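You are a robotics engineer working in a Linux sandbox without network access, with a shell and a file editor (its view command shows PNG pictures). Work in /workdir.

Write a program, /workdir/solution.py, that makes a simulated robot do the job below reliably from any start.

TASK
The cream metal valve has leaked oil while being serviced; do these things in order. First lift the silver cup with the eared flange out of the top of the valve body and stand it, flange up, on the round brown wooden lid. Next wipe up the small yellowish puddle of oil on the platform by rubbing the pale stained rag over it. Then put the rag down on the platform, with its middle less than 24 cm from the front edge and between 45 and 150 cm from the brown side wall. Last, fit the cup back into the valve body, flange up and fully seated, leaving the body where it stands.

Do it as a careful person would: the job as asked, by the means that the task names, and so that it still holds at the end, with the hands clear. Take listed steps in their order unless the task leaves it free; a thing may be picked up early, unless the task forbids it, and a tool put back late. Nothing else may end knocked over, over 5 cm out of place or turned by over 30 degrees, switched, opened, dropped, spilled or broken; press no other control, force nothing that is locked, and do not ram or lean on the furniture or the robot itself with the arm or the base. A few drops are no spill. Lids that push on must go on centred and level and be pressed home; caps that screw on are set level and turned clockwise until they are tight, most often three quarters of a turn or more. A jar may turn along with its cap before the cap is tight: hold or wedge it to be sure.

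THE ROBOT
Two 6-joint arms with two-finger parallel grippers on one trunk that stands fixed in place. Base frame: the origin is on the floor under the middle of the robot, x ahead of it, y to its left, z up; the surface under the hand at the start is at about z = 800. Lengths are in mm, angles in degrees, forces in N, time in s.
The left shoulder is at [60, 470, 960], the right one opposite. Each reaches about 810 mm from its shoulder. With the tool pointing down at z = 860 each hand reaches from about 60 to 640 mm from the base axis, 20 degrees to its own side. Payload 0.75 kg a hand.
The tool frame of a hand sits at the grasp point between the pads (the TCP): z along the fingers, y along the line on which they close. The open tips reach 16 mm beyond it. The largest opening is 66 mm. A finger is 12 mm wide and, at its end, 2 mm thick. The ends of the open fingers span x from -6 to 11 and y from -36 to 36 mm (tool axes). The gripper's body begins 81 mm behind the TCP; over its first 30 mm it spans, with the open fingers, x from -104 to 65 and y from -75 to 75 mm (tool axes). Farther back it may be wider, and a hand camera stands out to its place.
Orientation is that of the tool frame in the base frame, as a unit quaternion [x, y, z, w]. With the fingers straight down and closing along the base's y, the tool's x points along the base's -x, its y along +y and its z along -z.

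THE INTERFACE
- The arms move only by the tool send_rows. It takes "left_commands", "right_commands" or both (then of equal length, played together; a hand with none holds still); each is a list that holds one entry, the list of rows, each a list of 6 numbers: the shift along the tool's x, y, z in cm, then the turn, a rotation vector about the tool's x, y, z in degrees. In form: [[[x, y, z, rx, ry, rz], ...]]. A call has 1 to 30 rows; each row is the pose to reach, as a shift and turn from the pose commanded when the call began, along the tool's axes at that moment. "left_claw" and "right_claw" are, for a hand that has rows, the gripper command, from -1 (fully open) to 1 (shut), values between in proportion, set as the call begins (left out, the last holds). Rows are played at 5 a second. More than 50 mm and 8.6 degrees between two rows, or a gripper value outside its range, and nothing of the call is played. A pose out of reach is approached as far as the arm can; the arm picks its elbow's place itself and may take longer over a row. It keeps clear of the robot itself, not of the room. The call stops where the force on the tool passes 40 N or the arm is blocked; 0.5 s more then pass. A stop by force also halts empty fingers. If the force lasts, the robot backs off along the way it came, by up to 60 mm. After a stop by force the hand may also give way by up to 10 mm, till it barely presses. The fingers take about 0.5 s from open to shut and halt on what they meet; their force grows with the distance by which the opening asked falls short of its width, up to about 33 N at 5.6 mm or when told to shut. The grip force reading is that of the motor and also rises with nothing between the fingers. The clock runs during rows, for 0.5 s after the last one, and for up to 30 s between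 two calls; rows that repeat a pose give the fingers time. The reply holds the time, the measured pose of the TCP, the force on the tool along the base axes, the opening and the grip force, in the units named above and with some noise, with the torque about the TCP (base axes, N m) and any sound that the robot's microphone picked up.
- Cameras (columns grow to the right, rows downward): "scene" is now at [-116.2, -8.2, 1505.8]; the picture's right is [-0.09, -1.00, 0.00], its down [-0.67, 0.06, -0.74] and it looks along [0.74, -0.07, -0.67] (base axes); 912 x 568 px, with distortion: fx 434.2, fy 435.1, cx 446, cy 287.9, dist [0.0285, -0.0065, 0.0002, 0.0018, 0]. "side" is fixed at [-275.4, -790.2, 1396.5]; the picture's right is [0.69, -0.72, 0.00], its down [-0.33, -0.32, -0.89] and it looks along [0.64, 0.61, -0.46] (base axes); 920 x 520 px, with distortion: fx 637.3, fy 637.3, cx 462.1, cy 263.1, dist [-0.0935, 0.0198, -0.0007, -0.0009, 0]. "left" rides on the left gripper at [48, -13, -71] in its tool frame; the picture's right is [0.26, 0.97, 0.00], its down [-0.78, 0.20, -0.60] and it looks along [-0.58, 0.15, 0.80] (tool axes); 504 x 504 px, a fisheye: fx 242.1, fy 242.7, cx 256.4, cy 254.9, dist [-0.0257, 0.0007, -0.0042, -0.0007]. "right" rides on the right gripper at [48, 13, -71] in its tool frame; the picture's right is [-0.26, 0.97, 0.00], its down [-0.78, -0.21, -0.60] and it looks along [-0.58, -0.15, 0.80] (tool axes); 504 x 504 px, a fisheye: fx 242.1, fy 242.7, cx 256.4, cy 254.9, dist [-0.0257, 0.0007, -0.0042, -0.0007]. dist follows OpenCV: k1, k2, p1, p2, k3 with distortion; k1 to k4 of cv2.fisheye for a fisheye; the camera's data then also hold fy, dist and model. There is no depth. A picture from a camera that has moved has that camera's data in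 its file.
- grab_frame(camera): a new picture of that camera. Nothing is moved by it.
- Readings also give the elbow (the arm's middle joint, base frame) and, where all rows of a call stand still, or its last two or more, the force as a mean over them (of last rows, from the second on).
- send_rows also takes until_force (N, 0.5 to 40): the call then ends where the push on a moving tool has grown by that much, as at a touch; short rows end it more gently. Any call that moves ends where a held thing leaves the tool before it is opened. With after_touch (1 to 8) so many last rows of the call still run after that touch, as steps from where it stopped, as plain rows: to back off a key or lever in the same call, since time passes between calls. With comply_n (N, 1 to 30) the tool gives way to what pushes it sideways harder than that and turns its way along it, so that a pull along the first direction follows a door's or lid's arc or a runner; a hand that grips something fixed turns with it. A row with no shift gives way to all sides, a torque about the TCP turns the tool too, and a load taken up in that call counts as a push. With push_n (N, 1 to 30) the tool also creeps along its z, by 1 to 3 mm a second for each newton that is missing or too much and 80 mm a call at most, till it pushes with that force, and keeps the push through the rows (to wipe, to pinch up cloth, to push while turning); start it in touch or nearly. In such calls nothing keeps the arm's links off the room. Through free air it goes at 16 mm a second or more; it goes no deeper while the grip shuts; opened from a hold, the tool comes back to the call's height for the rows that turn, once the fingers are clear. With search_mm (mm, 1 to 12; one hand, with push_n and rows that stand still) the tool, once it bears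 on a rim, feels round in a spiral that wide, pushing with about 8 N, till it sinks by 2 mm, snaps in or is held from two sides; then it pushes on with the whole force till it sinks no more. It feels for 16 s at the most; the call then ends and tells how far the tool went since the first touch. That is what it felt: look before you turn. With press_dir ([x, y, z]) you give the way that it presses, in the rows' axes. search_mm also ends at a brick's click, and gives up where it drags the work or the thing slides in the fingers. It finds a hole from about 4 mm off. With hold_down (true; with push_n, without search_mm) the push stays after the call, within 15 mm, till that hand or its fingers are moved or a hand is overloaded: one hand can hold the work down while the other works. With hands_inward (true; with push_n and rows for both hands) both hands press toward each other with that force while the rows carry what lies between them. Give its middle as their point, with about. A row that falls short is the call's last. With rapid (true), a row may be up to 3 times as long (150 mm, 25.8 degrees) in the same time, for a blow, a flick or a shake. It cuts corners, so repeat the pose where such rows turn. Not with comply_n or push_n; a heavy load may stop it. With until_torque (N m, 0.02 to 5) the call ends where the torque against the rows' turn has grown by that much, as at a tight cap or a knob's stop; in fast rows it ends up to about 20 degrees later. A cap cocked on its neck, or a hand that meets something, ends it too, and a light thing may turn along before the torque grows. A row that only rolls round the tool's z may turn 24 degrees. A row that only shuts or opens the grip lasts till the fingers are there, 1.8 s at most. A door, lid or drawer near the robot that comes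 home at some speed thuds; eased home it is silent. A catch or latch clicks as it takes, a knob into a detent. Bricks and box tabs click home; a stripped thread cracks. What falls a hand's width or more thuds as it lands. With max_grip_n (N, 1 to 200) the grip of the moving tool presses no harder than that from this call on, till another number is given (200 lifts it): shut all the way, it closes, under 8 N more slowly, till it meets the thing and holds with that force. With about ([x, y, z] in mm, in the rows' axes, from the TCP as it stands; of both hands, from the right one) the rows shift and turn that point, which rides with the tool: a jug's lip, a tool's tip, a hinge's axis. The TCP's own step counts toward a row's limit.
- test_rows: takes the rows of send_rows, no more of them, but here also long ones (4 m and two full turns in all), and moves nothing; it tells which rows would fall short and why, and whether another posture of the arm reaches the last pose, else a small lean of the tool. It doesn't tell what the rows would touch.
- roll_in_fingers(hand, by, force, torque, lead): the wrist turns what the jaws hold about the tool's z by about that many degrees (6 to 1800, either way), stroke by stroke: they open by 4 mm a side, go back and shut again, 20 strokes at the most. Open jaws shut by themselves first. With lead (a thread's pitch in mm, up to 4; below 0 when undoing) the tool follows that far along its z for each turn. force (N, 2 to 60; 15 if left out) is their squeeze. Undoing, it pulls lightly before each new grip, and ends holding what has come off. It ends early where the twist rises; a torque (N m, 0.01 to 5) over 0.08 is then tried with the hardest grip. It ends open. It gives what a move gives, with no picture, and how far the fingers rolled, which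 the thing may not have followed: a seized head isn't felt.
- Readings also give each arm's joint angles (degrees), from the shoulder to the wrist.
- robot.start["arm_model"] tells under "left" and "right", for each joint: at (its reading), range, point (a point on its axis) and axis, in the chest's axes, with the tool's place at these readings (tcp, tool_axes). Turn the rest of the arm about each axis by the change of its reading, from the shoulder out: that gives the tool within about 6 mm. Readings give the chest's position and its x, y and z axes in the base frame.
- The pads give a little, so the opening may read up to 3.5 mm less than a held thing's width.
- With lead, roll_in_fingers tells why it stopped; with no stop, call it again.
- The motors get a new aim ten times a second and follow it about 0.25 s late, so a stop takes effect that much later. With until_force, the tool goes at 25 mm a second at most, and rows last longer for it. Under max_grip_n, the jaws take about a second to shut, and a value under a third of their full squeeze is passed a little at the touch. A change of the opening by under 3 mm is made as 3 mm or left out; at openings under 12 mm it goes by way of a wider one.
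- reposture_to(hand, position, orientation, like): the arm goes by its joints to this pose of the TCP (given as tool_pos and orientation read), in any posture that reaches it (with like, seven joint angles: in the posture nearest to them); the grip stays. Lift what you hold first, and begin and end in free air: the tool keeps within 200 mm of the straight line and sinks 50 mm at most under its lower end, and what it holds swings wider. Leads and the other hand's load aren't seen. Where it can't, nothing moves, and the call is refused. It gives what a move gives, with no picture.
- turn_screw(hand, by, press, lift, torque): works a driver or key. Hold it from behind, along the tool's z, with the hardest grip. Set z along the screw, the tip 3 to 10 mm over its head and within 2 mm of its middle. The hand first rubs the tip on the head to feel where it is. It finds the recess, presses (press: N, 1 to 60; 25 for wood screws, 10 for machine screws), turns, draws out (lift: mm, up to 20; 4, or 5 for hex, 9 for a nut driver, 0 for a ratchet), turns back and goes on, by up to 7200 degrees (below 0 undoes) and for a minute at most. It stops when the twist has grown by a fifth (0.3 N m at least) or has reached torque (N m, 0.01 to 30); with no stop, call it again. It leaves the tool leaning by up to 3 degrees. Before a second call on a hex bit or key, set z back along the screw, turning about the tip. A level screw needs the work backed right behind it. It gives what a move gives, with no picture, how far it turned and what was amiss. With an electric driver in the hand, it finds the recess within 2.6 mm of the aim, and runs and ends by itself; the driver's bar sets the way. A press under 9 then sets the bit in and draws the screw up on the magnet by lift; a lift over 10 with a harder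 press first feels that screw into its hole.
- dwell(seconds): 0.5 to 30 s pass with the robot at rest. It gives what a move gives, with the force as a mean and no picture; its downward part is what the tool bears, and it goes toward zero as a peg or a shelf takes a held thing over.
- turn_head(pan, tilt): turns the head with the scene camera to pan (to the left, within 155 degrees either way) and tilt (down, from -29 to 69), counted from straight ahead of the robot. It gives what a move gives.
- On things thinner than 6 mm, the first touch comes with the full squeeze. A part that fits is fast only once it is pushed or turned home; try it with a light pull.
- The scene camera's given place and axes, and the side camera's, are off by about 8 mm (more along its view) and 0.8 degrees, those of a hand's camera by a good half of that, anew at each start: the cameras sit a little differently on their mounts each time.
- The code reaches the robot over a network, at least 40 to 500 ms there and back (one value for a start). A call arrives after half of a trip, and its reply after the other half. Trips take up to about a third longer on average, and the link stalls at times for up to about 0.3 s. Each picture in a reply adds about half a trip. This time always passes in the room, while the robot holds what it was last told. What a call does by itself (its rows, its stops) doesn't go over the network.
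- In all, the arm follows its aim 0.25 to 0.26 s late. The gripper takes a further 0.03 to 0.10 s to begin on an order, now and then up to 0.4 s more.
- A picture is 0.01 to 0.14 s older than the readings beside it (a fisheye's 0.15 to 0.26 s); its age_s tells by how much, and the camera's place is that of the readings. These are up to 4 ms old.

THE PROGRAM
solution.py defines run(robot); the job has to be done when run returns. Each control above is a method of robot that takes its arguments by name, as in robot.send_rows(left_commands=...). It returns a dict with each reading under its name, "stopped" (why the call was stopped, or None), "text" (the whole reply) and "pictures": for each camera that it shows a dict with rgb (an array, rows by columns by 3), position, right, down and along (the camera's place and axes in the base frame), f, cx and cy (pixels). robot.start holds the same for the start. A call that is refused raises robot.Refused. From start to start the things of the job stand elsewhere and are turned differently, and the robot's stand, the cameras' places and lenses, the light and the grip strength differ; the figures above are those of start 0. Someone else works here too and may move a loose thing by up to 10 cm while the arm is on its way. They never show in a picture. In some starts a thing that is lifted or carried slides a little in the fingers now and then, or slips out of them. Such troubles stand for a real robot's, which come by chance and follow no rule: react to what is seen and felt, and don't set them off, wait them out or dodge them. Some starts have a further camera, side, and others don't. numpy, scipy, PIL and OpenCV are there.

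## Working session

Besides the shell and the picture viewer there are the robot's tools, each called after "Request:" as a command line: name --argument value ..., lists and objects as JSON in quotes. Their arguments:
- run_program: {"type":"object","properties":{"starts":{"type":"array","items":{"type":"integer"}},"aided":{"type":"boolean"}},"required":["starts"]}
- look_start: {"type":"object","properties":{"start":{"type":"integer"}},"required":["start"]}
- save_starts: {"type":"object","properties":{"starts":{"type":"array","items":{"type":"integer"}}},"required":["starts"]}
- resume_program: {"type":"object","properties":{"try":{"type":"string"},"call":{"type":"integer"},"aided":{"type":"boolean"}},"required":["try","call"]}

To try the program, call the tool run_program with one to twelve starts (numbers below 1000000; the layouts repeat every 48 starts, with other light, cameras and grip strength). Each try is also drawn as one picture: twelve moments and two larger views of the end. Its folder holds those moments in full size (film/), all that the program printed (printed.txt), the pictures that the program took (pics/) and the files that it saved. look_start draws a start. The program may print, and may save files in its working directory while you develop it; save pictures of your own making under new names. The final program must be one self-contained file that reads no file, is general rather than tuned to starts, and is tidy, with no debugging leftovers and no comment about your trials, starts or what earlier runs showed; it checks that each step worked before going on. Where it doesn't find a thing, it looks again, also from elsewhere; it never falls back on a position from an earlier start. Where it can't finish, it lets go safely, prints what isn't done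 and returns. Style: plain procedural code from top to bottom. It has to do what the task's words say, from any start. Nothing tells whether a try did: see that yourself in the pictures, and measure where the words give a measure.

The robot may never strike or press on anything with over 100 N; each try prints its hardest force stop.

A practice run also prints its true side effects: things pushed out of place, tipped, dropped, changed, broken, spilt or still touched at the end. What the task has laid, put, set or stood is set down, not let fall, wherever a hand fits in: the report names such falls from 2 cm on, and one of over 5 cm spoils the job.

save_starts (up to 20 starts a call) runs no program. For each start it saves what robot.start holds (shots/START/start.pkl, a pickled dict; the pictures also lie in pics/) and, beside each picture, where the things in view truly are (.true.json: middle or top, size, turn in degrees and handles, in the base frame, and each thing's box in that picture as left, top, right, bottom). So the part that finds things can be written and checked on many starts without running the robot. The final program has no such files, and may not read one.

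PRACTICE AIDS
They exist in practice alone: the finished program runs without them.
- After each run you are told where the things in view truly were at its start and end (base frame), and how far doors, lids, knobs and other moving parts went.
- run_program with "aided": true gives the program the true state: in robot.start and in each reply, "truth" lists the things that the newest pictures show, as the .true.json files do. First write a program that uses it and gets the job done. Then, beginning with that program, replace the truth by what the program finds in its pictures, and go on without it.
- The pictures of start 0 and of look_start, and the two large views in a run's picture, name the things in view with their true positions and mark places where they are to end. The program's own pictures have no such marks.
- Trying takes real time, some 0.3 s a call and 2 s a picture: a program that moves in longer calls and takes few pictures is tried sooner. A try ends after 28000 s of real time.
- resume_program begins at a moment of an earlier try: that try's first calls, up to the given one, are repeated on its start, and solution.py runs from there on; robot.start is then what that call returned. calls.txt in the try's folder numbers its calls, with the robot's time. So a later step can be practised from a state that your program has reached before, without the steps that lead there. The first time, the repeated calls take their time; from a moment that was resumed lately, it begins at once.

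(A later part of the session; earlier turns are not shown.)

```bash
cd /workdir; sed -n '831,1230p' solution.py
```

```text
    best, best_evidence = None, 2.6
    for box, rests in areas:
        for rotations, height, count in rests:
            for guess in search_outline(picture, cup_edges, rotations, PLATFORM_Z + height, box, count):
                cup, share = fit_outline([picture], cup_edges, guess, [20, 20, 10, 20, 20, 20], (6, 4, 3, 2, 2))
                points = apply(cup, cup_edges(apply(np.linalg.inv(cup), eye), picture)[0])
                evidence = (share - 0.3) * np.sqrt(len(points)) * share_in_view(picture, points)
                beside = length(np.cross(ruled_out - eye, unit(cup_middle(cup) - eye))).min()
                if evidence > best_evidence and (beside > 55.0 or cup[2, 2] > 0.9):
                    best, best_evidence = cup, evidence
        if best_evidence > 4.2:
            break
    return best


def find_body(picture, body):
    """The empty body within a hand's width or so of where it stood."""
    rotations = [resting_body(yaw_of(body) + yaw) for yaw in range(-48, 49, 8)]
    return find_by_outline(picture, body_edges, rotations, body[2, 3], box_around(body[:2, 3], 150), 0.55)


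def on_side(cup):
    return abs(cup[2, 2]) < 0.9


def suited_to(picture, cup):
    """Parts of a fallen cup may mirror the dark platform, so that their edges show the other way round."""
    return {**picture, "reversed_weight": 0.7 if cup[2, 2] < 0.9 else 0.0}


def sight_cup(picture, cup, span=0.0):
    """The cup's exact pose in a hand's picture, close to where it is expected or else within span of that."""
    picture = suited_to(picture, cup)
    rotations = [turn([0, 0, yaw]) @ cup[:3, :3] for yaw in range(-30, 31, 6)]
    if on_side(cup):  # its spin is hard to tell from afar
        rotations = [rotation @ turn([0, 0, spin]) for rotation in rotations[3:8] for spin in range(0, 360, 8)]
    fits = [best_fit(picture, cup_edges, scattered(cup, [12, 12, 8, 7, 7, 10]), [20] * 6)]
    for rise in (0, -15, 15) if span and (on_side(cup) or fits[0][1] < 0.7) else ():
        for guess in search_outline(picture, cup_edges, rotations, cup[2, 3] + rise, box_around(cup[:2, 3], span), 2):
            fits.append(best_fit(picture, cup_edges, scattered(guess, [8, 8, 8, 7, 7, 6]), [20] * 6))
    pose, share = max(fits, key=lambda fit: fit[1])
    for spin in range(10, 360, 10) if span and (on_side(cup) or share < 0.75) else ():
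        fits.append(fit_outline([picture], cup_edges, pose @ spin_by(spin), [20] * 6, (8, 5, 3, 2, 2)))
    pose, share = max(fits, key=lambda fit: fit[1])
    return pose if share > (0.52 if span else 0.45) else None


def sight_body(picture, body):
    """The empty body's exact pose in a hand's picture, if it stands close to where it is expected."""
    pose, share = best_fit(picture, body_edges, scattered(body, [20, 20, 0, 0, 0, 12]), [15, 15, 0.5, 0.5, 0.5, 6])
    socket = share_in_view(picture, apply(pose, ring(SOCKET_RADIUS, 0.0, 36)[0]))
    return standing_body(pose) if share > 0.55 and socket > 0.15 else None


# ---------------------------------------------------------------- getting about and looking around

def leaning(bot, hand, position, roll=0.0, lean=0.0):
    """The tool pointing down and outward from its shoulder by lean; without roll the camera is on the near side."""
    way = np.asarray(position) - shoulder(bot, hand)
    outward = turn([0, 0, np.degrees(np.arctan2(way[1], way[0]))])
    return make_pose(position, outward @ turn([0, -lean, 0]) @ turn([0, 0, roll]) @ turn([0, 180, 0]))


def over(bot, hand, pose, z):
    """The pose lifted to at least z, and drawn toward the shoulder as far as the arm needs for that."""
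    pose = shifted(pose, UP * max(0.0, z - pose[2, 3]))
    inward = unit((shoulder(bot, hand) - pose[:3, 3]) * [1, 1, 0])
    for distance in range(0, 300, 10):
        if posture(bot, hand, shifted(pose, distance * inward))[0][2] > 52.0:
            return shifted(pose, distance * inward)
    return pose


def travel(bot, hand, goal, z=TRAVEL_Z):
    """Go up to z, across and down to goal. Returns why it was stopped, or None."""
    for pose in (over(bot, hand, tool_pose(bot, hand), z), over(bot, hand, goal, z), goal):
        if length(difference(tool_pose(bot, hand), pose)) > 8.0:
            stopped = move(bot, hand, pose, rest=0)
            if stopped:
                return stopped
    return None


def park(bot, hand):
    travel(bot, hand, leaning(bot, hand, PARKING[hand]))


def view_from_above(bot, hand, place, distance=90.0, roll=0.0, least_lean=0.0):
    """Hold a hand's camera over a place, clear of everything on the platform, and take a picture."""
    for lean in np.arange(least_lean, 41.0, 5.0):
        pose = leaning(bot, hand, place, roll, lean) @ make_pose([-25.0, 0.0, -distance])
        pose[2, 3] = max(pose[2, 3], TRAVEL_Z)
        if posture(bot, hand, pose)[1] > 13:
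            break
    else:
        pose = over(bot, hand, leaning(bot, hand, place, roll, 25.0) @ make_pose([-25.0, 0.0, -distance]), TRAVEL_Z)
    travel(bot, hand, pose)
    return look(bot, hand)


def search(bot, name, finder, pan=0.0):
    """Look for a thing with the head, then with the head turned, then with the hands' cameras."""
    for hand in HANDS:
        park(bot, hand)
    for aside, tilt in ((0, 52), (20, 44), (-20, 60)):
        bot["read"] = bot["robot"].turn_head(pan=pan + aside, tilt=tilt)
        found = finder(look(bot, "scene"))
        if found is not None:
            return found
    for x, y in ((400, 50), (400, 300), (400, 600), (400, -150), (520, -280), (350, -420)):
        hand = "left" if y > 0 else "right"
        found = finder(view_from_above(bot, hand, np.array([x, y, PLATFORM_Z]), 260.0))
        park(bot, hand)
        if found is not None:
            return found
    raise Trouble(name + " is nowhere to be seen")


def calibrate_cameras(bot):
    for hand in HANDS:
        for place in (PARKING[hand], np.add(PARKING[hand], [80, 0, -60]) * [1, 0.6, 1]):
            travel(bot, hand, leaning(bot, hand, place))
            pictures = []
            for opening in (25.0, MAX_OPENING):
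                set_opening(bot, hand, opening)
                pictures.append(look(bot, hand))
            share = calibrate_camera(bot, hand, pictures)
            if share > 0.7:
                break
        park(bot, hand)


def solve_biases(bot, sightings, cup):
    """Set the joints' biases so that all sightings of the seated cup agree. Returns it and the largest miss."""
    def misses(values):
        pose, bias = nudged(cup, values[12:]), dict(zip(HANDS, values[:12].reshape(2, 6)))
        seen = [difference(pose, forward(bot, hand, motors + bias[hand])[0] @ local) / [0.6, 0.6, 0.8, 0.5, 0.5, 0.4]
                for hand, motors, local in sightings]
        return np.r_[np.ravel(seen), values / ([1.5, 1, 1, 3.5, 2.5, 3.5] * 2 + [15, 15, 0.5, 0.4, 0.4, 2])]
    result = optimize.least_squares(misses, np.zeros(18), loss="soft_l1", f_scale=2.0)
    bot["bias"] = dict(zip(HANDS, result.x[:12].reshape(2, 6)))
    return nudged(cup, result.x[12:]), np.abs(result.fun[:-18]).max()


def calibrate_arms(bot):
    """Look at the seated cup from several sides with both hands to learn where they truly are. Returns the cup."""
    for _ in range(4):
        bot["bias"], bot["drift"] = {hand: np.zeros(6) for hand in HANDS}, np.zeros(3)
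        seen = search(bot, "the cup in the valve body", find_seated_cup)
        cup = seen = standing_body(seen @ np.linalg.inv(cup_in_body())) @ cup_in_body()
        sightings, miss = [], 0.0
        for hand in reversed(HANDS):
            for roll, lean in ((0, 0), (-70, 10), (70, 20), (140, 25)):
                picture = view_from_above(bot, hand, cup[:3, 3], roll=roll, least_lean=lean)
                pose = sight_cup(picture, cup, span=70.0)
                if pose is not None:
                    sightings.append((hand, picture["motors"], np.linalg.inv(picture["tool"]) @ pose))
                    cup, miss = solve_biases(bot, sightings, seen)
            if hand == "right":
                park(bot, hand)
        if miss < 6.0 and all(sum(sighting[0] == hand for sighting in sightings) >= 2 for hand in HANDS):
            bot["drift"] = (cup[:3, 3] - seen[:3, 3]) * [1, 1, 0]
            return cup
    raise Trouble("the hands' views of the cup don't agree")


# ---------------------------------------------------------------- picking the cup up

def reach_margin(bot, hand, tool):
    """The arm's least margin at this pose and on the ways into it and out of it."""
    return min(posture(bot, hand, pose)[1] for pose in (tool, shifted(tool, 35 * UP), backed(tool, 60)))


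def hands_for(bot, place, next_place=None):
    """The hands that easily reach a place, or else the nearer one. One that also reaches the next place comes first."""
    nearest = min(stretch(bot, hand, place) for hand in HANDS)
    hands = [hand for hand in HANDS if stretch(bot, hand, place) <= max(nearest, EASY_REACH)]
    also = HANDS if next_place is None else hands_for(bot, next_place)
    return sorted(hands, key=lambda hand: (hand not in also, hand != bot["hand"]))


def use_hand(bot, hand):
    if hand != bot["hand"]:
        park(bot, bot["hand"])
    bot["hand"] = hand


def room_around(points, things):
    """How far points stay from the side wall, the valve body and the lid."""
    gaps = [things["wall"] - 20.0 - points[:, 1]]
    for top, radius in ((things["body"][:3, 3] + 5 * UP, 62.0), (things["lid"], LID_RADIUS)):
        gaps.append(np.maximum(length(points[:, :2] - top[:2]) - radius, points[:, 2] - top[2]))
    return np.min(gaps)


def gripper_points(tool, opening):
    """Points on the outside of the fingers, the camera, the gripper's body and the wrist."""
    sections = (((-2, 9), opening / 2 + 2, 16), ((-18, 18), opening / 2 + 22, -30), ((30, 70), 35, -60),
                ((-104, 0, 65), 75, -81), ((-55, 55), 55, -240))
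    return apply(tool, [(x, y, z) for xs, half, z in sections for x in xs for y in (-half, 0, half)])


def clearance(tool, things):
    """How far the half-open gripper stays from the platform and the things on it."""
    points = gripper_points(tool, RIM_OPENING)
    return min(points[:, 2].min() - PLATFORM_Z, room_around(points, things))


def best_grip(bot, things, hand, cup, grips, least_gap, goal=None):
    """The most comfortable of the grips that reach the cup, if possible one that reaches its goal as well."""
    choices = []
    for drawback, grip in grips:
        gap = clearance(cup @ grip, things)
        margin = reach_margin(bot, hand, cup @ grip) if gap > least_gap else 0.0
        if margin > 2:
            goal_margin = 0.0 if goal is None else np.clip(reach_margin(bot, hand, goal @ grip), -10, 20)
            drawback += 0.1 * abs(posture(bot, hand, cup @ grip)[0][3])
            drawback += 6.0 * sum(np.allclose(grip, other) for other in bot["failed_grips"])
            choices.append((1.5 * (min(margin, 20) + goal_margin) + min(gap, 12) + 3 * min(gap, 4) - drawback, grip))
    return max(choices, key=lambda choice: choice[0])[1] if choices else None


def glide(bot, tool, way, distances):
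    """Take the hand along a line through tool in short steps, each of which makes up for the last one's miss."""
    for distance in distances:
        goal = shifted(tool, distance * way)
        move(bot, bot["hand"], goal, 12.0 + 0.6 * length(goal[:3, 3] - tool_pose(bot, bot["hand"])[:3, 3]))


def pick_cup(bot, cup, grip):
    """Close in on the cup, looking again and again, then grip it and lift it."""
    bot["held"] = np.linalg.inv(grip)
    set_opening(bot, bot["hand"], opening_for(grip))
    if travel(bot, bot["hand"], backed(cup @ grip, 85)):
        raise Mishap("The hand was stopped on its way to the cup.")
    for distances, allowed in (((70,), 25.0), ((52, 38), 6.0), ((22, 9), 5.0)):
        tool = cup @ grip
        glide(bot, tool, -tool[:3, 2], distances)
        expected, cup = cup, sight_cup(look(bot, bot["hand"]), cup)
        if cup is None or length(cup[:3, 3] - expected[:3, 3]) > allowed:
            raise Mishap("The cup isn't where it was.")
    settle(bot, bot["hand"], cup @ grip, tolerance=1.3, speed=20.0)
    if length(difference(tool_pose(bot, bot["hand"]), cup @ grip)[:3]) > 6.0:
        raise Mishap("The fingers don't get to their place on the cup.")
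    set_opening(bot, bot["hand"], 0.0)
    check_hold(bot)
    glide(bot, tool_pose(bot, bot["hand"]), cup[:3, 2] if cup[2, 2] > 0.95 else UP, (5, 14, 32))
    check_hold(bot)


def opening_for(grip):
    return SPIGOT_OPENING if grip[2, 2] > 0.5 else RIM_OPENING


def check_hold(bot):
    if not holds(bot, bot["hand"]):
        raise Mishap("The cup isn't between the fingers.")


def held_cup(bot):
    return tool_pose(bot, bot["hand"]) @ bot["held"]


def tool_for(bot, cup):
    """The tool's pose that puts the held cup at this pose."""
    return cup @ np.linalg.inv(bot["held"])


def look_at_held_cup(bot):
    """Measure how the cup sits in the fingers now. Returns the picture of what shows around it."""
    picture = look(bot, bot["hand"])
    check_hold(bot)
    tool, expected = picture["tool"], held_cup(bot)
    for spread in ([2, 2, 2, 5, 5, 5], [5, 5, 5, 15, 15, 15], [10, 10, 10, 30, 30, 20]):
        poses = scattered(expected, spread, pivot=tool[:3, 3])
        cup, share = best_fit(suited_to(picture, expected), cup_edges, poses, [20] * 6)
        if share > 0.62:
            break
    if share > 0.52:
        bot["held"] = np.linalg.inv(tool) @ cup
    if share <= 0.52 or apply(np.linalg.inv(bot["held"]), TIP)[2] > -12.0:
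        raise Mishap("The cup has slid in the fingers.")
    return without_cup(picture, cup)


# ---------------------------------------------------------------- putting the cup down

def carry(bot, cup):
    """Take the held cup to this pose, no higher than it takes to clear the valve body."""
    goal = tool_for(bot, cup)
    tools = [forward(bot, bot["hand"], angles)[0] for angles in straight_path(bot, bot["hand"], goal, 150.0)]
    hang = max(tool[2, 3] - apply(tool @ bot["held"], cup_hull())[:, 2].min() for tool in tools)
    travel(bot, bot["hand"], goal, PLATFORM_Z + BODY_HEIGHT + 30.0 + hang)
    check_hold(bot)


def reachable_spin(bot, goal):
    """The held cup's goal, turned about its own axis no further than the arm's reach and the wrist's range need."""
    hand, best, least = bot["hand"], goal, np.inf
    for spin in sorted(range(-180, 180, 10), key=abs):
        if abs(spin) >= least:
            break
        spun = goal @ spin_by(spin)
        swing = abs(posture(bot, hand, tool_for(bot, spun))[0][5] - joint_angles(bot, hand)[5])
        shortfall = max(8.0 - reach_margin(bot, hand, tool_for(bot, spun)), 0.0)
        drawback = abs(spin) + 0.8 * max(swing - 60.0, 0.0) + 25.0 * shortfall
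        if drawback < least:
            best, least = spun, drawback
    return best


def righted(cup, tilt=0.0):
    """The cup turned the shortest way until its axis is tilted by so much."""
    return nudged(cup, np.r_[0, 0, 0, unit(np.cross(cup[:3, 2], UP)) * (angle_between(cup[:3, 2], UP) - tilt)])


def upright_at(bot, place):
    """The held cup standing on a place, turned as the arm's swing to it turns it."""
    cup = righted(held_cup(bot))
    swing = yaw_of(leaning(bot, bot["hand"], place)) - yaw_of(leaning(bot, bot["hand"], cup[:3, 3]))
    return reachable_spin(bot, make_pose(place + CUP_HEIGHT * UP, turn([0, 0, yaw_of(cup) + swing])))


def lower(bot, cup, heights):
    """Lower the held cup through these heights above a pose until it stays behind. Returns whether it did."""
    goal = tool_for(bot, cup)
    for height in heights:
        glide(bot, goal, UP, [height])
        check_hold(bot)
        if tool_pose(bot, bot["hand"])[2, 3] - goal[2, 3] > height + (2.5 if height <= 0 else 5.0):
            return True
    return False


def release_cup(bot):
    tool = tool_pose(bot, bot["hand"])
    set_opening(bot, bot["hand"], opening_for(np.linalg.inv(bot["held"])))
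    bot["held"] = None
    glide(bot, shifted(tool, 3 * UP), -tool[:3, 2], (4, 12, 32, 65))


def hover(bot, goal, rim):
    """Hold the cup above goal, as far to one side as it takes to see rim past it, and look."""
    picture = look_at_held_cup(bot)
    goal = reachable_spin(bot, goal)
    if reach_margin(bot, bot["hand"], tool_for(bot, goal)) < 1.0:
        raise Mishap("The cup's place is out of reach with this grip.")
    above = shifted(goal, 50 * UP)
    choices = []
    for aside in ((x, y, 0) for x in range(-60, 61, 20) for y in range(-60, 61, 20)):
        tool = tool_for(bot, shifted(above, aside))
        seen = share_in_view(picture, apply(picture["tool"] @ np.linalg.inv(tool), rim))
        margin = posture(bot, bot["hand"], tool)[1]
        choices.append((2 * min(margin, 14) + 40 * min(seen, 0.7) - 0.06 * length(aside), aside))
    carry(bot, shifted(above, max(choices)[1]))
    return look_at_held_cup(bot)


def poise(bot, goal):
    """Bring the cup down to a little above goal. Returns whether it has kept its place in the fingers."""
    glide(bot, tool_for(bot, goal), goal[:3, 2], (38, 26))
    foot = apply(bot["held"], -CUP_HEIGHT * UP)
    look_at_held_cup(bot)
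    return length(apply(bot["held"], -CUP_HEIGHT * UP) - foot) < 4.0


def place_error(cup, goal):
    """How far the cup's foot is beside its goal and above it, and how far the cup is cocked."""
    foot = apply(np.linalg.inv(goal) @ cup, -CUP_HEIGHT * UP)
    return length(foot[:2]), foot[2] + CUP_HEIGHT, angle_between(cup[:3, 2], goal[:3, 2])


def set_on_lid(bot, things):
    """Take the held cup over the lid and lower it until the lid bears it."""
    for _ in range(6):
        lid = things["lid"]
        picture = hover(bot, upright_at(bot, lid), ring(LID_RADIUS, lid[2], 36, centre=lid[:2])[0])
        seen = find_lid(picture, box_around(lid, 130))
        things["lid"] = locate_lid(bot, lid, held_cup(bot)) if seen is None else seen
        goal = upright_at(bot, things["lid"])
        if length(things["lid"] - lid) < 15.0 and poise(bot, goal) and lower(bot, goal, (14, 6, 0, -5, -10, -15)):
            return
    raise Mishap("The cup doesn't come to stand on the lid.")


def set_in_body(bot, things):
    """Take the held cup over the body and feel for the socket with light touches."""
    touches = 0
    for _ in range(5):
        body = things["body"]
        seen = sight_body(hover(bot, body @ cup_in_body(), apply(body, ring(SOCKET_RADIUS, 0.0, 36)[0])), body)
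        things["body"] = locate_body(bot, body) if seen is None else seen
        for _ in range(0 if seen is None else 3):
            aside = turn([0, 0, 137.5 * touches]) @ [0.6 * np.sqrt(touches), 0, 0] + [-0.2, 0.6, 0]
            goal = reachable_spin(bot, seen @ make_pose(aside) @ cup_in_body())
            if not poise(bot, goal):
                break
            glide(bot, tool_for(bot, goal), goal[:3, 2], (18, 12, 7, 1.5))
            check_hold(bot)
            touches += 1
```

```bash
cd /workdir; sed -n '1231,1580p' solution.py
```

```text
            if place_error(held_cup(bot), goal)[1] < 5.0:
                glide(bot, tool_pose(bot, bot["hand"]), goal[:3, 2], [-4])
                return
    raise Mishap("The cup doesn't go into the socket.")


def free_places(bot, things, hands):
    """Places on the platform that these hands reach, clear of the oil and the rag, those with the most room first."""
    places = [np.array([x, y, PLATFORM_Z]) for x in (380, 330, 430, 480) for y in range(450, -151, -50)]
    places += [np.array([x, 520, PLATFORM_Z]) for x in (330, 400, 470)]
    places = [place for place in places if all(stretch(bot, hand, place) < EASY_REACH - 10.0 for hand in hands)]
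    return sorted(places, key=lambda place: (
        -min(room_around(place[None], things), place[1] - things["puddle"][1] - 50.0, 130.0),
        max(500.0, *(stretch(bot, hand, place) for hand in hands))))


def set_aside(bot, things):
    """Stand the held cup on a free part of the platform, or lay it down as it is if it isn't about upright."""
    cup = held_cup(bot)
    goal = upright_at(bot, free_places(bot, things, [bot["hand"]])[0]) if cup[2, 2] > 0.6 else lying(cup)
    carry(bot, shifted(goal, 55 * UP))
    lower(bot, goal, range(40, -21, -10))


def pass_on(bot, things):
    """Stand the held cup where the other hand can take it."""
    look_at_held_cup(bot)
    goal = upright_at(bot, free_places(bot, things, HANDS)[0])
    carry(bot, shifted(goal, 50 * UP))
    poise(bot, goal)
    lower(bot, goal, (14, 6, 0, -5, -10, -15))


def rolling_over(bot):
    """The held cup's poses as it rolls over an edge of its flange onto its side, if the grip leans enough for that.

    It trails the fingers a little as it rolls, so the last poses are raised.
    """
    cup, pointing = held_cup(bot), bot["held"][2, :3]
    bearing, distance = max(HINGES, key=lambda hinge: turn([0, 0, hinge[0]])[:, 0] @ pointing)
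    hinge = spin_by(bearing) @ make_pose([distance, 0, 0])
    stages = [(0, 0), (15, 0), (35, 0), (55, 2), (75, 9), (90, 14), (102, 16)] if 0.5 < pointing[2] < 0.8 else [(0, 0)]
    return [shifted(lying(cup @ hinge @ make_pose(rotation=turn([0, -angle, 0])) @ np.linalg.inv(hinge)), rise * UP)
            for angle, rise in stages]


def lay_on_side(bot, things):
    """Lay the held cup on its side, in a free place and facing so that its wall can be pinched."""
    stages = rolling_over(bot) if held_cup(bot)[2, 2] < -0.5 else [lying(righted(held_cup(bot), 72.0))]
    for place in free_places(bot, things, [bot["hand"]]):
        outward = yaw_of(leaning(bot, bot["hand"], place)) - np.degrees(np.arctan2(stages[-1][1, 2], stages[-1][0, 2]))
        for facing in (90, -90, 65, -65, 115, -115):
            put = make_pose(place, turn([0, 0, outward + facing])) @ make_pose([*-stages[-1][:2, 3], -PLATFORM_Z])
            cups = [put @ stage for stage in stages]
            if all(room_around(apply(cup, cup_hull()), things) > 15 and clearance(tool_for(bot, cup), things) > 8
                   and reach_margin(bot, bot["hand"], tool_for(bot, cup)) > 10 for cup in cups):
                carry(bot, shifted(cups[0], 25 * UP))
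                lower(bot, cups[0], (10, 2))
                for cup in cups[1:]:
                    move(bot, bot["hand"], tool_for(bot, cup), 40.0)
                    check_hold(bot)
                lower(bot, cups[-1], (-4, -8, -12, -16))
                return
    raise Mishap("There is no room to lay the cup on its side.")


# ---------------------------------------------------------------- moving the cup, whatever happens on the way

def locate_body(bot, body):
    return standing_body(search(bot, "the valve body", lambda picture: find_body(picture, body)))


def locate_lid(bot, lid, cup):
    return search(bot, "the wooden lid", lambda picture: find_lid(without_cup(picture, cup), box_around(lid, 130)))


def view_into_cup(bot, cup, lean):
    """A hand's picture of the cup from above, and from the side of its mouth if it has fallen over."""
    use_hand(bot, hands_for(bot, cup[:3, 3])[0])
    set_opening(bot, bot["hand"], MAX_OPENING)
    if not on_side(cup):
        return view_from_above(bot, bot["hand"], cup[:3, 3], least_lean=lean)
    place = cup[:3, 3] + [110.0, 110.0, 0.0] * cup[:3, 2]
    roll = wrap(np.degrees(np.arctan2(cup[1, 2], cup[0, 2])) - yaw_of(leaning(bot, bot["hand"], place)))
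    return view_from_above(bot, bot["hand"], place, roll=np.clip(roll, -150.0, 150.0), least_lean=lean)


def locate_cup(bot, things, cup):
    """The cup's exact pose from close by: where it is expected, or else wherever it shows from afar."""
    last_place, ruled_out = cup[:3, 3], [apply(things["body"], -0.5 * BODY_HEIGHT * UP)]
    for attempt, pan in enumerate((0.0, 0.0, 15.0, -15.0, 0.0)):
        if attempt > 0:
            cup = search(bot, "the cup", lambda view: find_cup(view, things["overview"], last_place, ruled_out), pan)
        seen = sight_cup(view_into_cup(bot, cup, 25.0 * (attempt == 2)), cup, span=40.0)
        if seen is not None:
            return seen
        if attempt > 1:
            ruled_out.append(cup_middle(cup))
    raise Trouble("the cup can't be made out from close by")


def plan_shift(bot, things, cup, place, set_down):
    """Choose the hand, its grip and the way to set the cup down. Where the cup is hemmed in, a shallow grip will do.

    If no hand reaches both the cup's wall and the place, the cup is only put ready for the next attempt.
    """
    fallen_grips = spigot_grips() if cup[2, 2] < -0.5 else flange_grips()
    hands = hands_for(bot, cup[:3, 3], place)
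    for depth, least_gap in ((22.5, 4.0), (14.0, -5.0)):
        for hand in hands:
            action = set_down if hand in hands_for(bot, place) else pass_on
            goal = things["body"] @ cup_in_body() if action is set_in_body else None
            grip = best_grip(bot, things, hand, cup, wall_grips(depth), least_gap, goal)
            if grip is not None:
                return hand, grip, action
        for hand in hands:
            grip = best_grip(bot, things, hand, cup, fallen_grips, least_gap)
            if grip is not None:
                return hand, grip, lay_on_side
    raise Trouble("the cup is out of reach")


def shift_cup(bot, things, cup, place, set_down):
    """Pick the cup up, set it down and let it go. Returns where it is then."""
    hand, grip, set_down = plan_shift(bot, things, cup, place, set_down)
    use_hand(bot, hand)
    try:
        pick_cup(bot, cup, grip)
        set_down(bot, things)
    except (Mishap, bot["robot"].Refused) as mishap:
        print(mishap)
        if not bot["shut"][hand]:
            bot["failed_grips"].append(grip)
        with contextlib.suppress(Mishap):
            check_hold(bot)
            set_aside(bot, things)
    if holds(bot, hand):
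        cup = held_cup(bot)
    release_cup(bot)
    return locate_cup(bot, things, cup)


def stand_cup_on_lid(bot, things, cup):
    """Returns the cup's pose on the lid."""
    for _ in range(10):
        cup = shift_cup(bot, things, cup, things["lid"], set_on_lid)
        things["lid"] = locate_lid(bot, things["lid"], cup)
        beside, above, cocked = place_error(cup, make_pose(things["lid"] + CUP_HEIGHT * UP))
        if beside < 28.0 and abs(above) < 10.0 and cocked < 8.0:
            return cup
    raise Trouble("the cup doesn't stay on the lid")


def seat_cup(bot, things, cup):
    for _ in range(10):
        cup = shift_cup(bot, things, cup, things["body"][:3, 3], set_in_body)
        beside, above, cocked = place_error(cup, things["body"] @ cup_in_body())
        if beside < 15.0 and abs(above) < 3.5 and cocked < 4.0:
            return
    raise Trouble("the cup doesn't go home in the body")


# ---------------------------------------------------------------- the rag

def on_platform(bot, place, yaw, least_lean=0.0):
    """The right tool with its fingertips level on the platform, leaning along yaw as far as the arm needs."""
    for lean in np.arange(least_lean, 41.0, 5.0):
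        rotation = turn([0, 0, yaw]) @ turn([0, 180 - lean, 0])
        pose = make_pose([*place[:2], PLATFORM_Z] - rotation @ TIP, rotation)
        if min(posture(bot, "right", shifted(pose, height * UP))[1] for height in (0, 60)) > 8:
            return pose
    return None


def pinch_pose(bot, things, place, first_yaw):
    """The right tool on the platform at place, turned so that its open fingers keep off the other things."""
    outward = yaw_of(leaning(bot, "right", [*place, 0.0])) - 180.0
    poses = [on_platform(bot, place, outward + yaw) for yaw in (first_yaw, -20, 0, 30, 60, -60)]
    poses = [pose for pose in poses if pose is not None]
    if not poses:
        raise Trouble("the rag is out of reach")
    return max(poses, key=lambda pose: min(room_around(gripper_points(pose, MAX_OPENING), things), 5.0))


def pick_rag(bot, things, near):
    """Pinch up the rag's middle. near is where it was let go, or None before it has been handled."""
    for attempt in range(5):
        set_opening(bot, "right", MAX_OPENING)
        places = search(bot, "the rag", lambda picture: find_rag(picture, near))
        middle = places[np.argmin(length(places - places.mean(axis=0)))]
        pose = pinch_pose(bot, things, middle, -40 + 20 * attempt)
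        travel(bot, "right", shifted(pose, 70 * UP))
        seen = find_rag(look(bot, "right"), middle)
        if seen is None or length(seen.mean(axis=0) - middle) > 50.0:
            continue
        settle(bot, "right", shifted(pose, 6 * UP), tolerance=3.0, speed=60.0)
        press_down(bot, "right", 2.0)
        set_opening(bot, "right", 0.0)
        move(bot, "right", shifted(pose, 60 * UP), 80)
        if holds(bot, "right"):
            move(bot, "right", over(bot, "right", pose, PLATFORM_Z + 150), rest=0)
        if holds(bot, "right"):
            return
        near = middle
    raise Trouble("the rag can't be pinched up")


def check_rag(bot):
    if not holds(bot, "right"):
        raise Mishap("The rag has slipped out of the fingers.")


def strokes(oil, body, along):
    """A zigzag over the oil with strokes along one axis, each there and back, that keeps off the valve body."""
    low, high = oil.min(axis=0) - 8.0, oil.max(axis=0) + 8.0
    ends = [low[along] - 14.0, high[along] + 14.0, low[along] - 14.0]
    lanes = np.linspace(low[1 - along], high[1 - along], int((high - low)[1 - along] / 13.0) + 2)
    corners = np.array([(lane, end) if along else (end, lane) for lane in lanes for end in ends])
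    places = np.vstack([np.linspace(start, end, int(length(end - start) / 16.0) + 2)[1:]
                        for start, end in zip(corners, corners[1:])])
    away = places - body[:2, 3]
    return body[:2, 3] + unit(away) * np.maximum(length(away), 85.0)[:, None]


def rub(bot, things, oil, along):
    """Rub the held rag over the oil with a steady push, the wrist leaning away from the valve body."""
    places = strokes(oil, things["body"], along)
    toward = things["body"][:2, 3] - oil.mean(axis=0)
    pose = on_platform(bot, places[0], np.clip(np.degrees(np.arctan2(toward[1], toward[0])), 30, 120), 15.0)
    if pose is None:
        raise Trouble("the oil is out of reach")
    move(bot, "right", make_pose([*pose[:2, 3], max(tool_pose(bot, "right")[2, 3], pose[2, 3] + 25)], pose[:3, :3]))
    check_rag(bot)
    move(bot, "right", shifted(pose, 8 * UP), 80)
    press_down(bot, "right", 7.0)
    for index in range(0, len(places), 27):
        check_rag(bot)
        tool = tool_pose(bot, "right")
        path = [joint_angles(bot, "right")]
        for place in places[index:index + 27]:
            goal = shifted(pose, [*(place - places[0]), tool[2, 3] - pose[2, 3]])
            path.append(solve_joints(bot, "right", goal, path[-1]))
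        follow(bot, "right", path[1:], rest=0, push_n=7.0, press_dir=[float(value) for value in -tool[2, :3]])
    check_rag(bot)


def lay_rag(bot, place):
    """Bring the rag down onto the platform, as long as it is held, and let it go. Returns where that was."""
    tool = tool_pose(bot, "right")
    pose = on_platform(bot, place, np.clip(wrap(yaw_of(tool) - 180.0), -30.0, 120.0))
    if pose is None:
        pose = shifted(tool, UP * (PLATFORM_Z - apply(tool, TIP)[2]))
    for goal, speed in ((over(bot, "right", tool, PLATFORM_Z + 110), 150), (shifted(pose, 100 * UP), 150),
                        (shifted(pose, 8 * UP), 100)):
        if holds(bot, "right"):
            move(bot, "right", goal, speed)
    set_opening(bot, "right", MAX_OPENING)
    move(bot, "right", shifted(tool_pose(bot, "right"), 70 * UP), 60)
    return tool_pose(bot, "right")[:2, 3]


def survey_oil(bot, puddle):
    return find_oil(view_from_above(bot, "right", puddle, 200.0), puddle)


def wipe_up_oil(bot, things):
    """Wipe, lay the rag down and look, until no oil shows. Returns where the rag was let go."""
    puddle, near = things["puddle"], None
    oil = survey_oil(bot, puddle)
    if len(oil) * CELL ** 2 < 2500:
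        oil = ring(45.0, 0.0, 12, centre=puddle[:2])[0][:, :2]
    for _ in range(6):
        body = locate_body(bot, things["body"])
        if length(difference(body, things["body"])[:2]) > 12.0:
            things["body"] = body
        pick_rag(bot, things, near)
        try:
            for along in (1, 0):
                rub(bot, things, oil, along)
        except Mishap as mishap:
            print(mishap)
            near = lay_rag(bot, things["spot"])
            continue
        near = lay_rag(bot, things["spot"])
        if length(near - things["spot"]) > 40.0:
            near = leave_rag(bot, things, near)
        oil = survey_oil(bot, puddle)
        if len(oil) * CELL ** 2 < 30:
            return near
    raise Trouble("some oil is still there")


def leave_rag(bot, things, near):
    """See to it that the rag's middle lies well within its strip, and off the wiped place. Returns that middle."""
    for _ in range(4):
        near = search(bot, "the rag", lambda picture: find_rag(picture, near)).mean(axis=0)
        if (60.0 < near[0] - things["edge"] < 200.0 and 520.0 < things["wall"] - near[1] < 1430.0
                and length(near - things["puddle"][:2]) > 170.0):
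            return near
        pick_rag(bot, things, near)
        near = lay_rag(bot, things["spot"])
    raise Trouble("the rag doesn't lie where it should")


# ---------------------------------------------------------------- the job

def let_go(bot, things):
    """Set down whatever the hands still hold and take them out of the way."""
    with contextlib.suppress(Trouble, Mishap, bot["robot"].Refused):
        if bot["held"] is not None and holds(bot, bot["hand"]):
            set_aside(bot, things)
            release_cup(bot)
    with contextlib.suppress(Trouble, bot["robot"].Refused):
        if bot["held"] is None and holds(bot, "right"):
            lay_rag(bot, things["spot"])
    for hand in HANDS:
        with contextlib.suppress(bot["robot"].Refused):
            park(bot, hand)


def run(robot):
    bot, things = new_bot(robot), {}
    undone = ["standing the cup on the lid", "wiping up the oil", "putting the rag down", "fitting the cup back"]
    try:
        calibrate_cameras(bot)
        cup = calibrate_arms(bot)
        things["body"] = cup @ np.linalg.inv(cup_in_body())
        things["wall"] = search(bot, "the brown side wall", find_side_wall, pan=30.0)
        things["edge"] = search(bot, "the platform's front edge", find_front_edge)
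        things["puddle"] = search(bot, "the puddle of oil", find_puddle)
        things["lid"] = search(bot, "the wooden lid", find_lid)
        things["overview"] = look(bot, "scene")

        cup = stand_cup_on_lid(bot, things, cup)
        undone.remove("standing the cup on the lid")

        from_wall = np.clip(things["wall"] - things["puddle"][1] + 230.0, 600.0, 1350.0)
        things["spot"] = np.array([things["edge"] + 135.0, things["wall"] - from_wall])
        rag = wipe_up_oil(bot, things)
        undone.remove("wiping up the oil")

        leave_rag(bot, things, rag)
        undone.remove("putting the rag down")

        seat_cup(bot, things, cup)
        undone.remove("fitting the cup back")
    except (Trouble, robot.Refused) as trouble:
        print("Stopped:", trouble)
    let_go(bot, things)
    print("Not done: " + ", ".join(undone) + "." if undone else "All done.")
```

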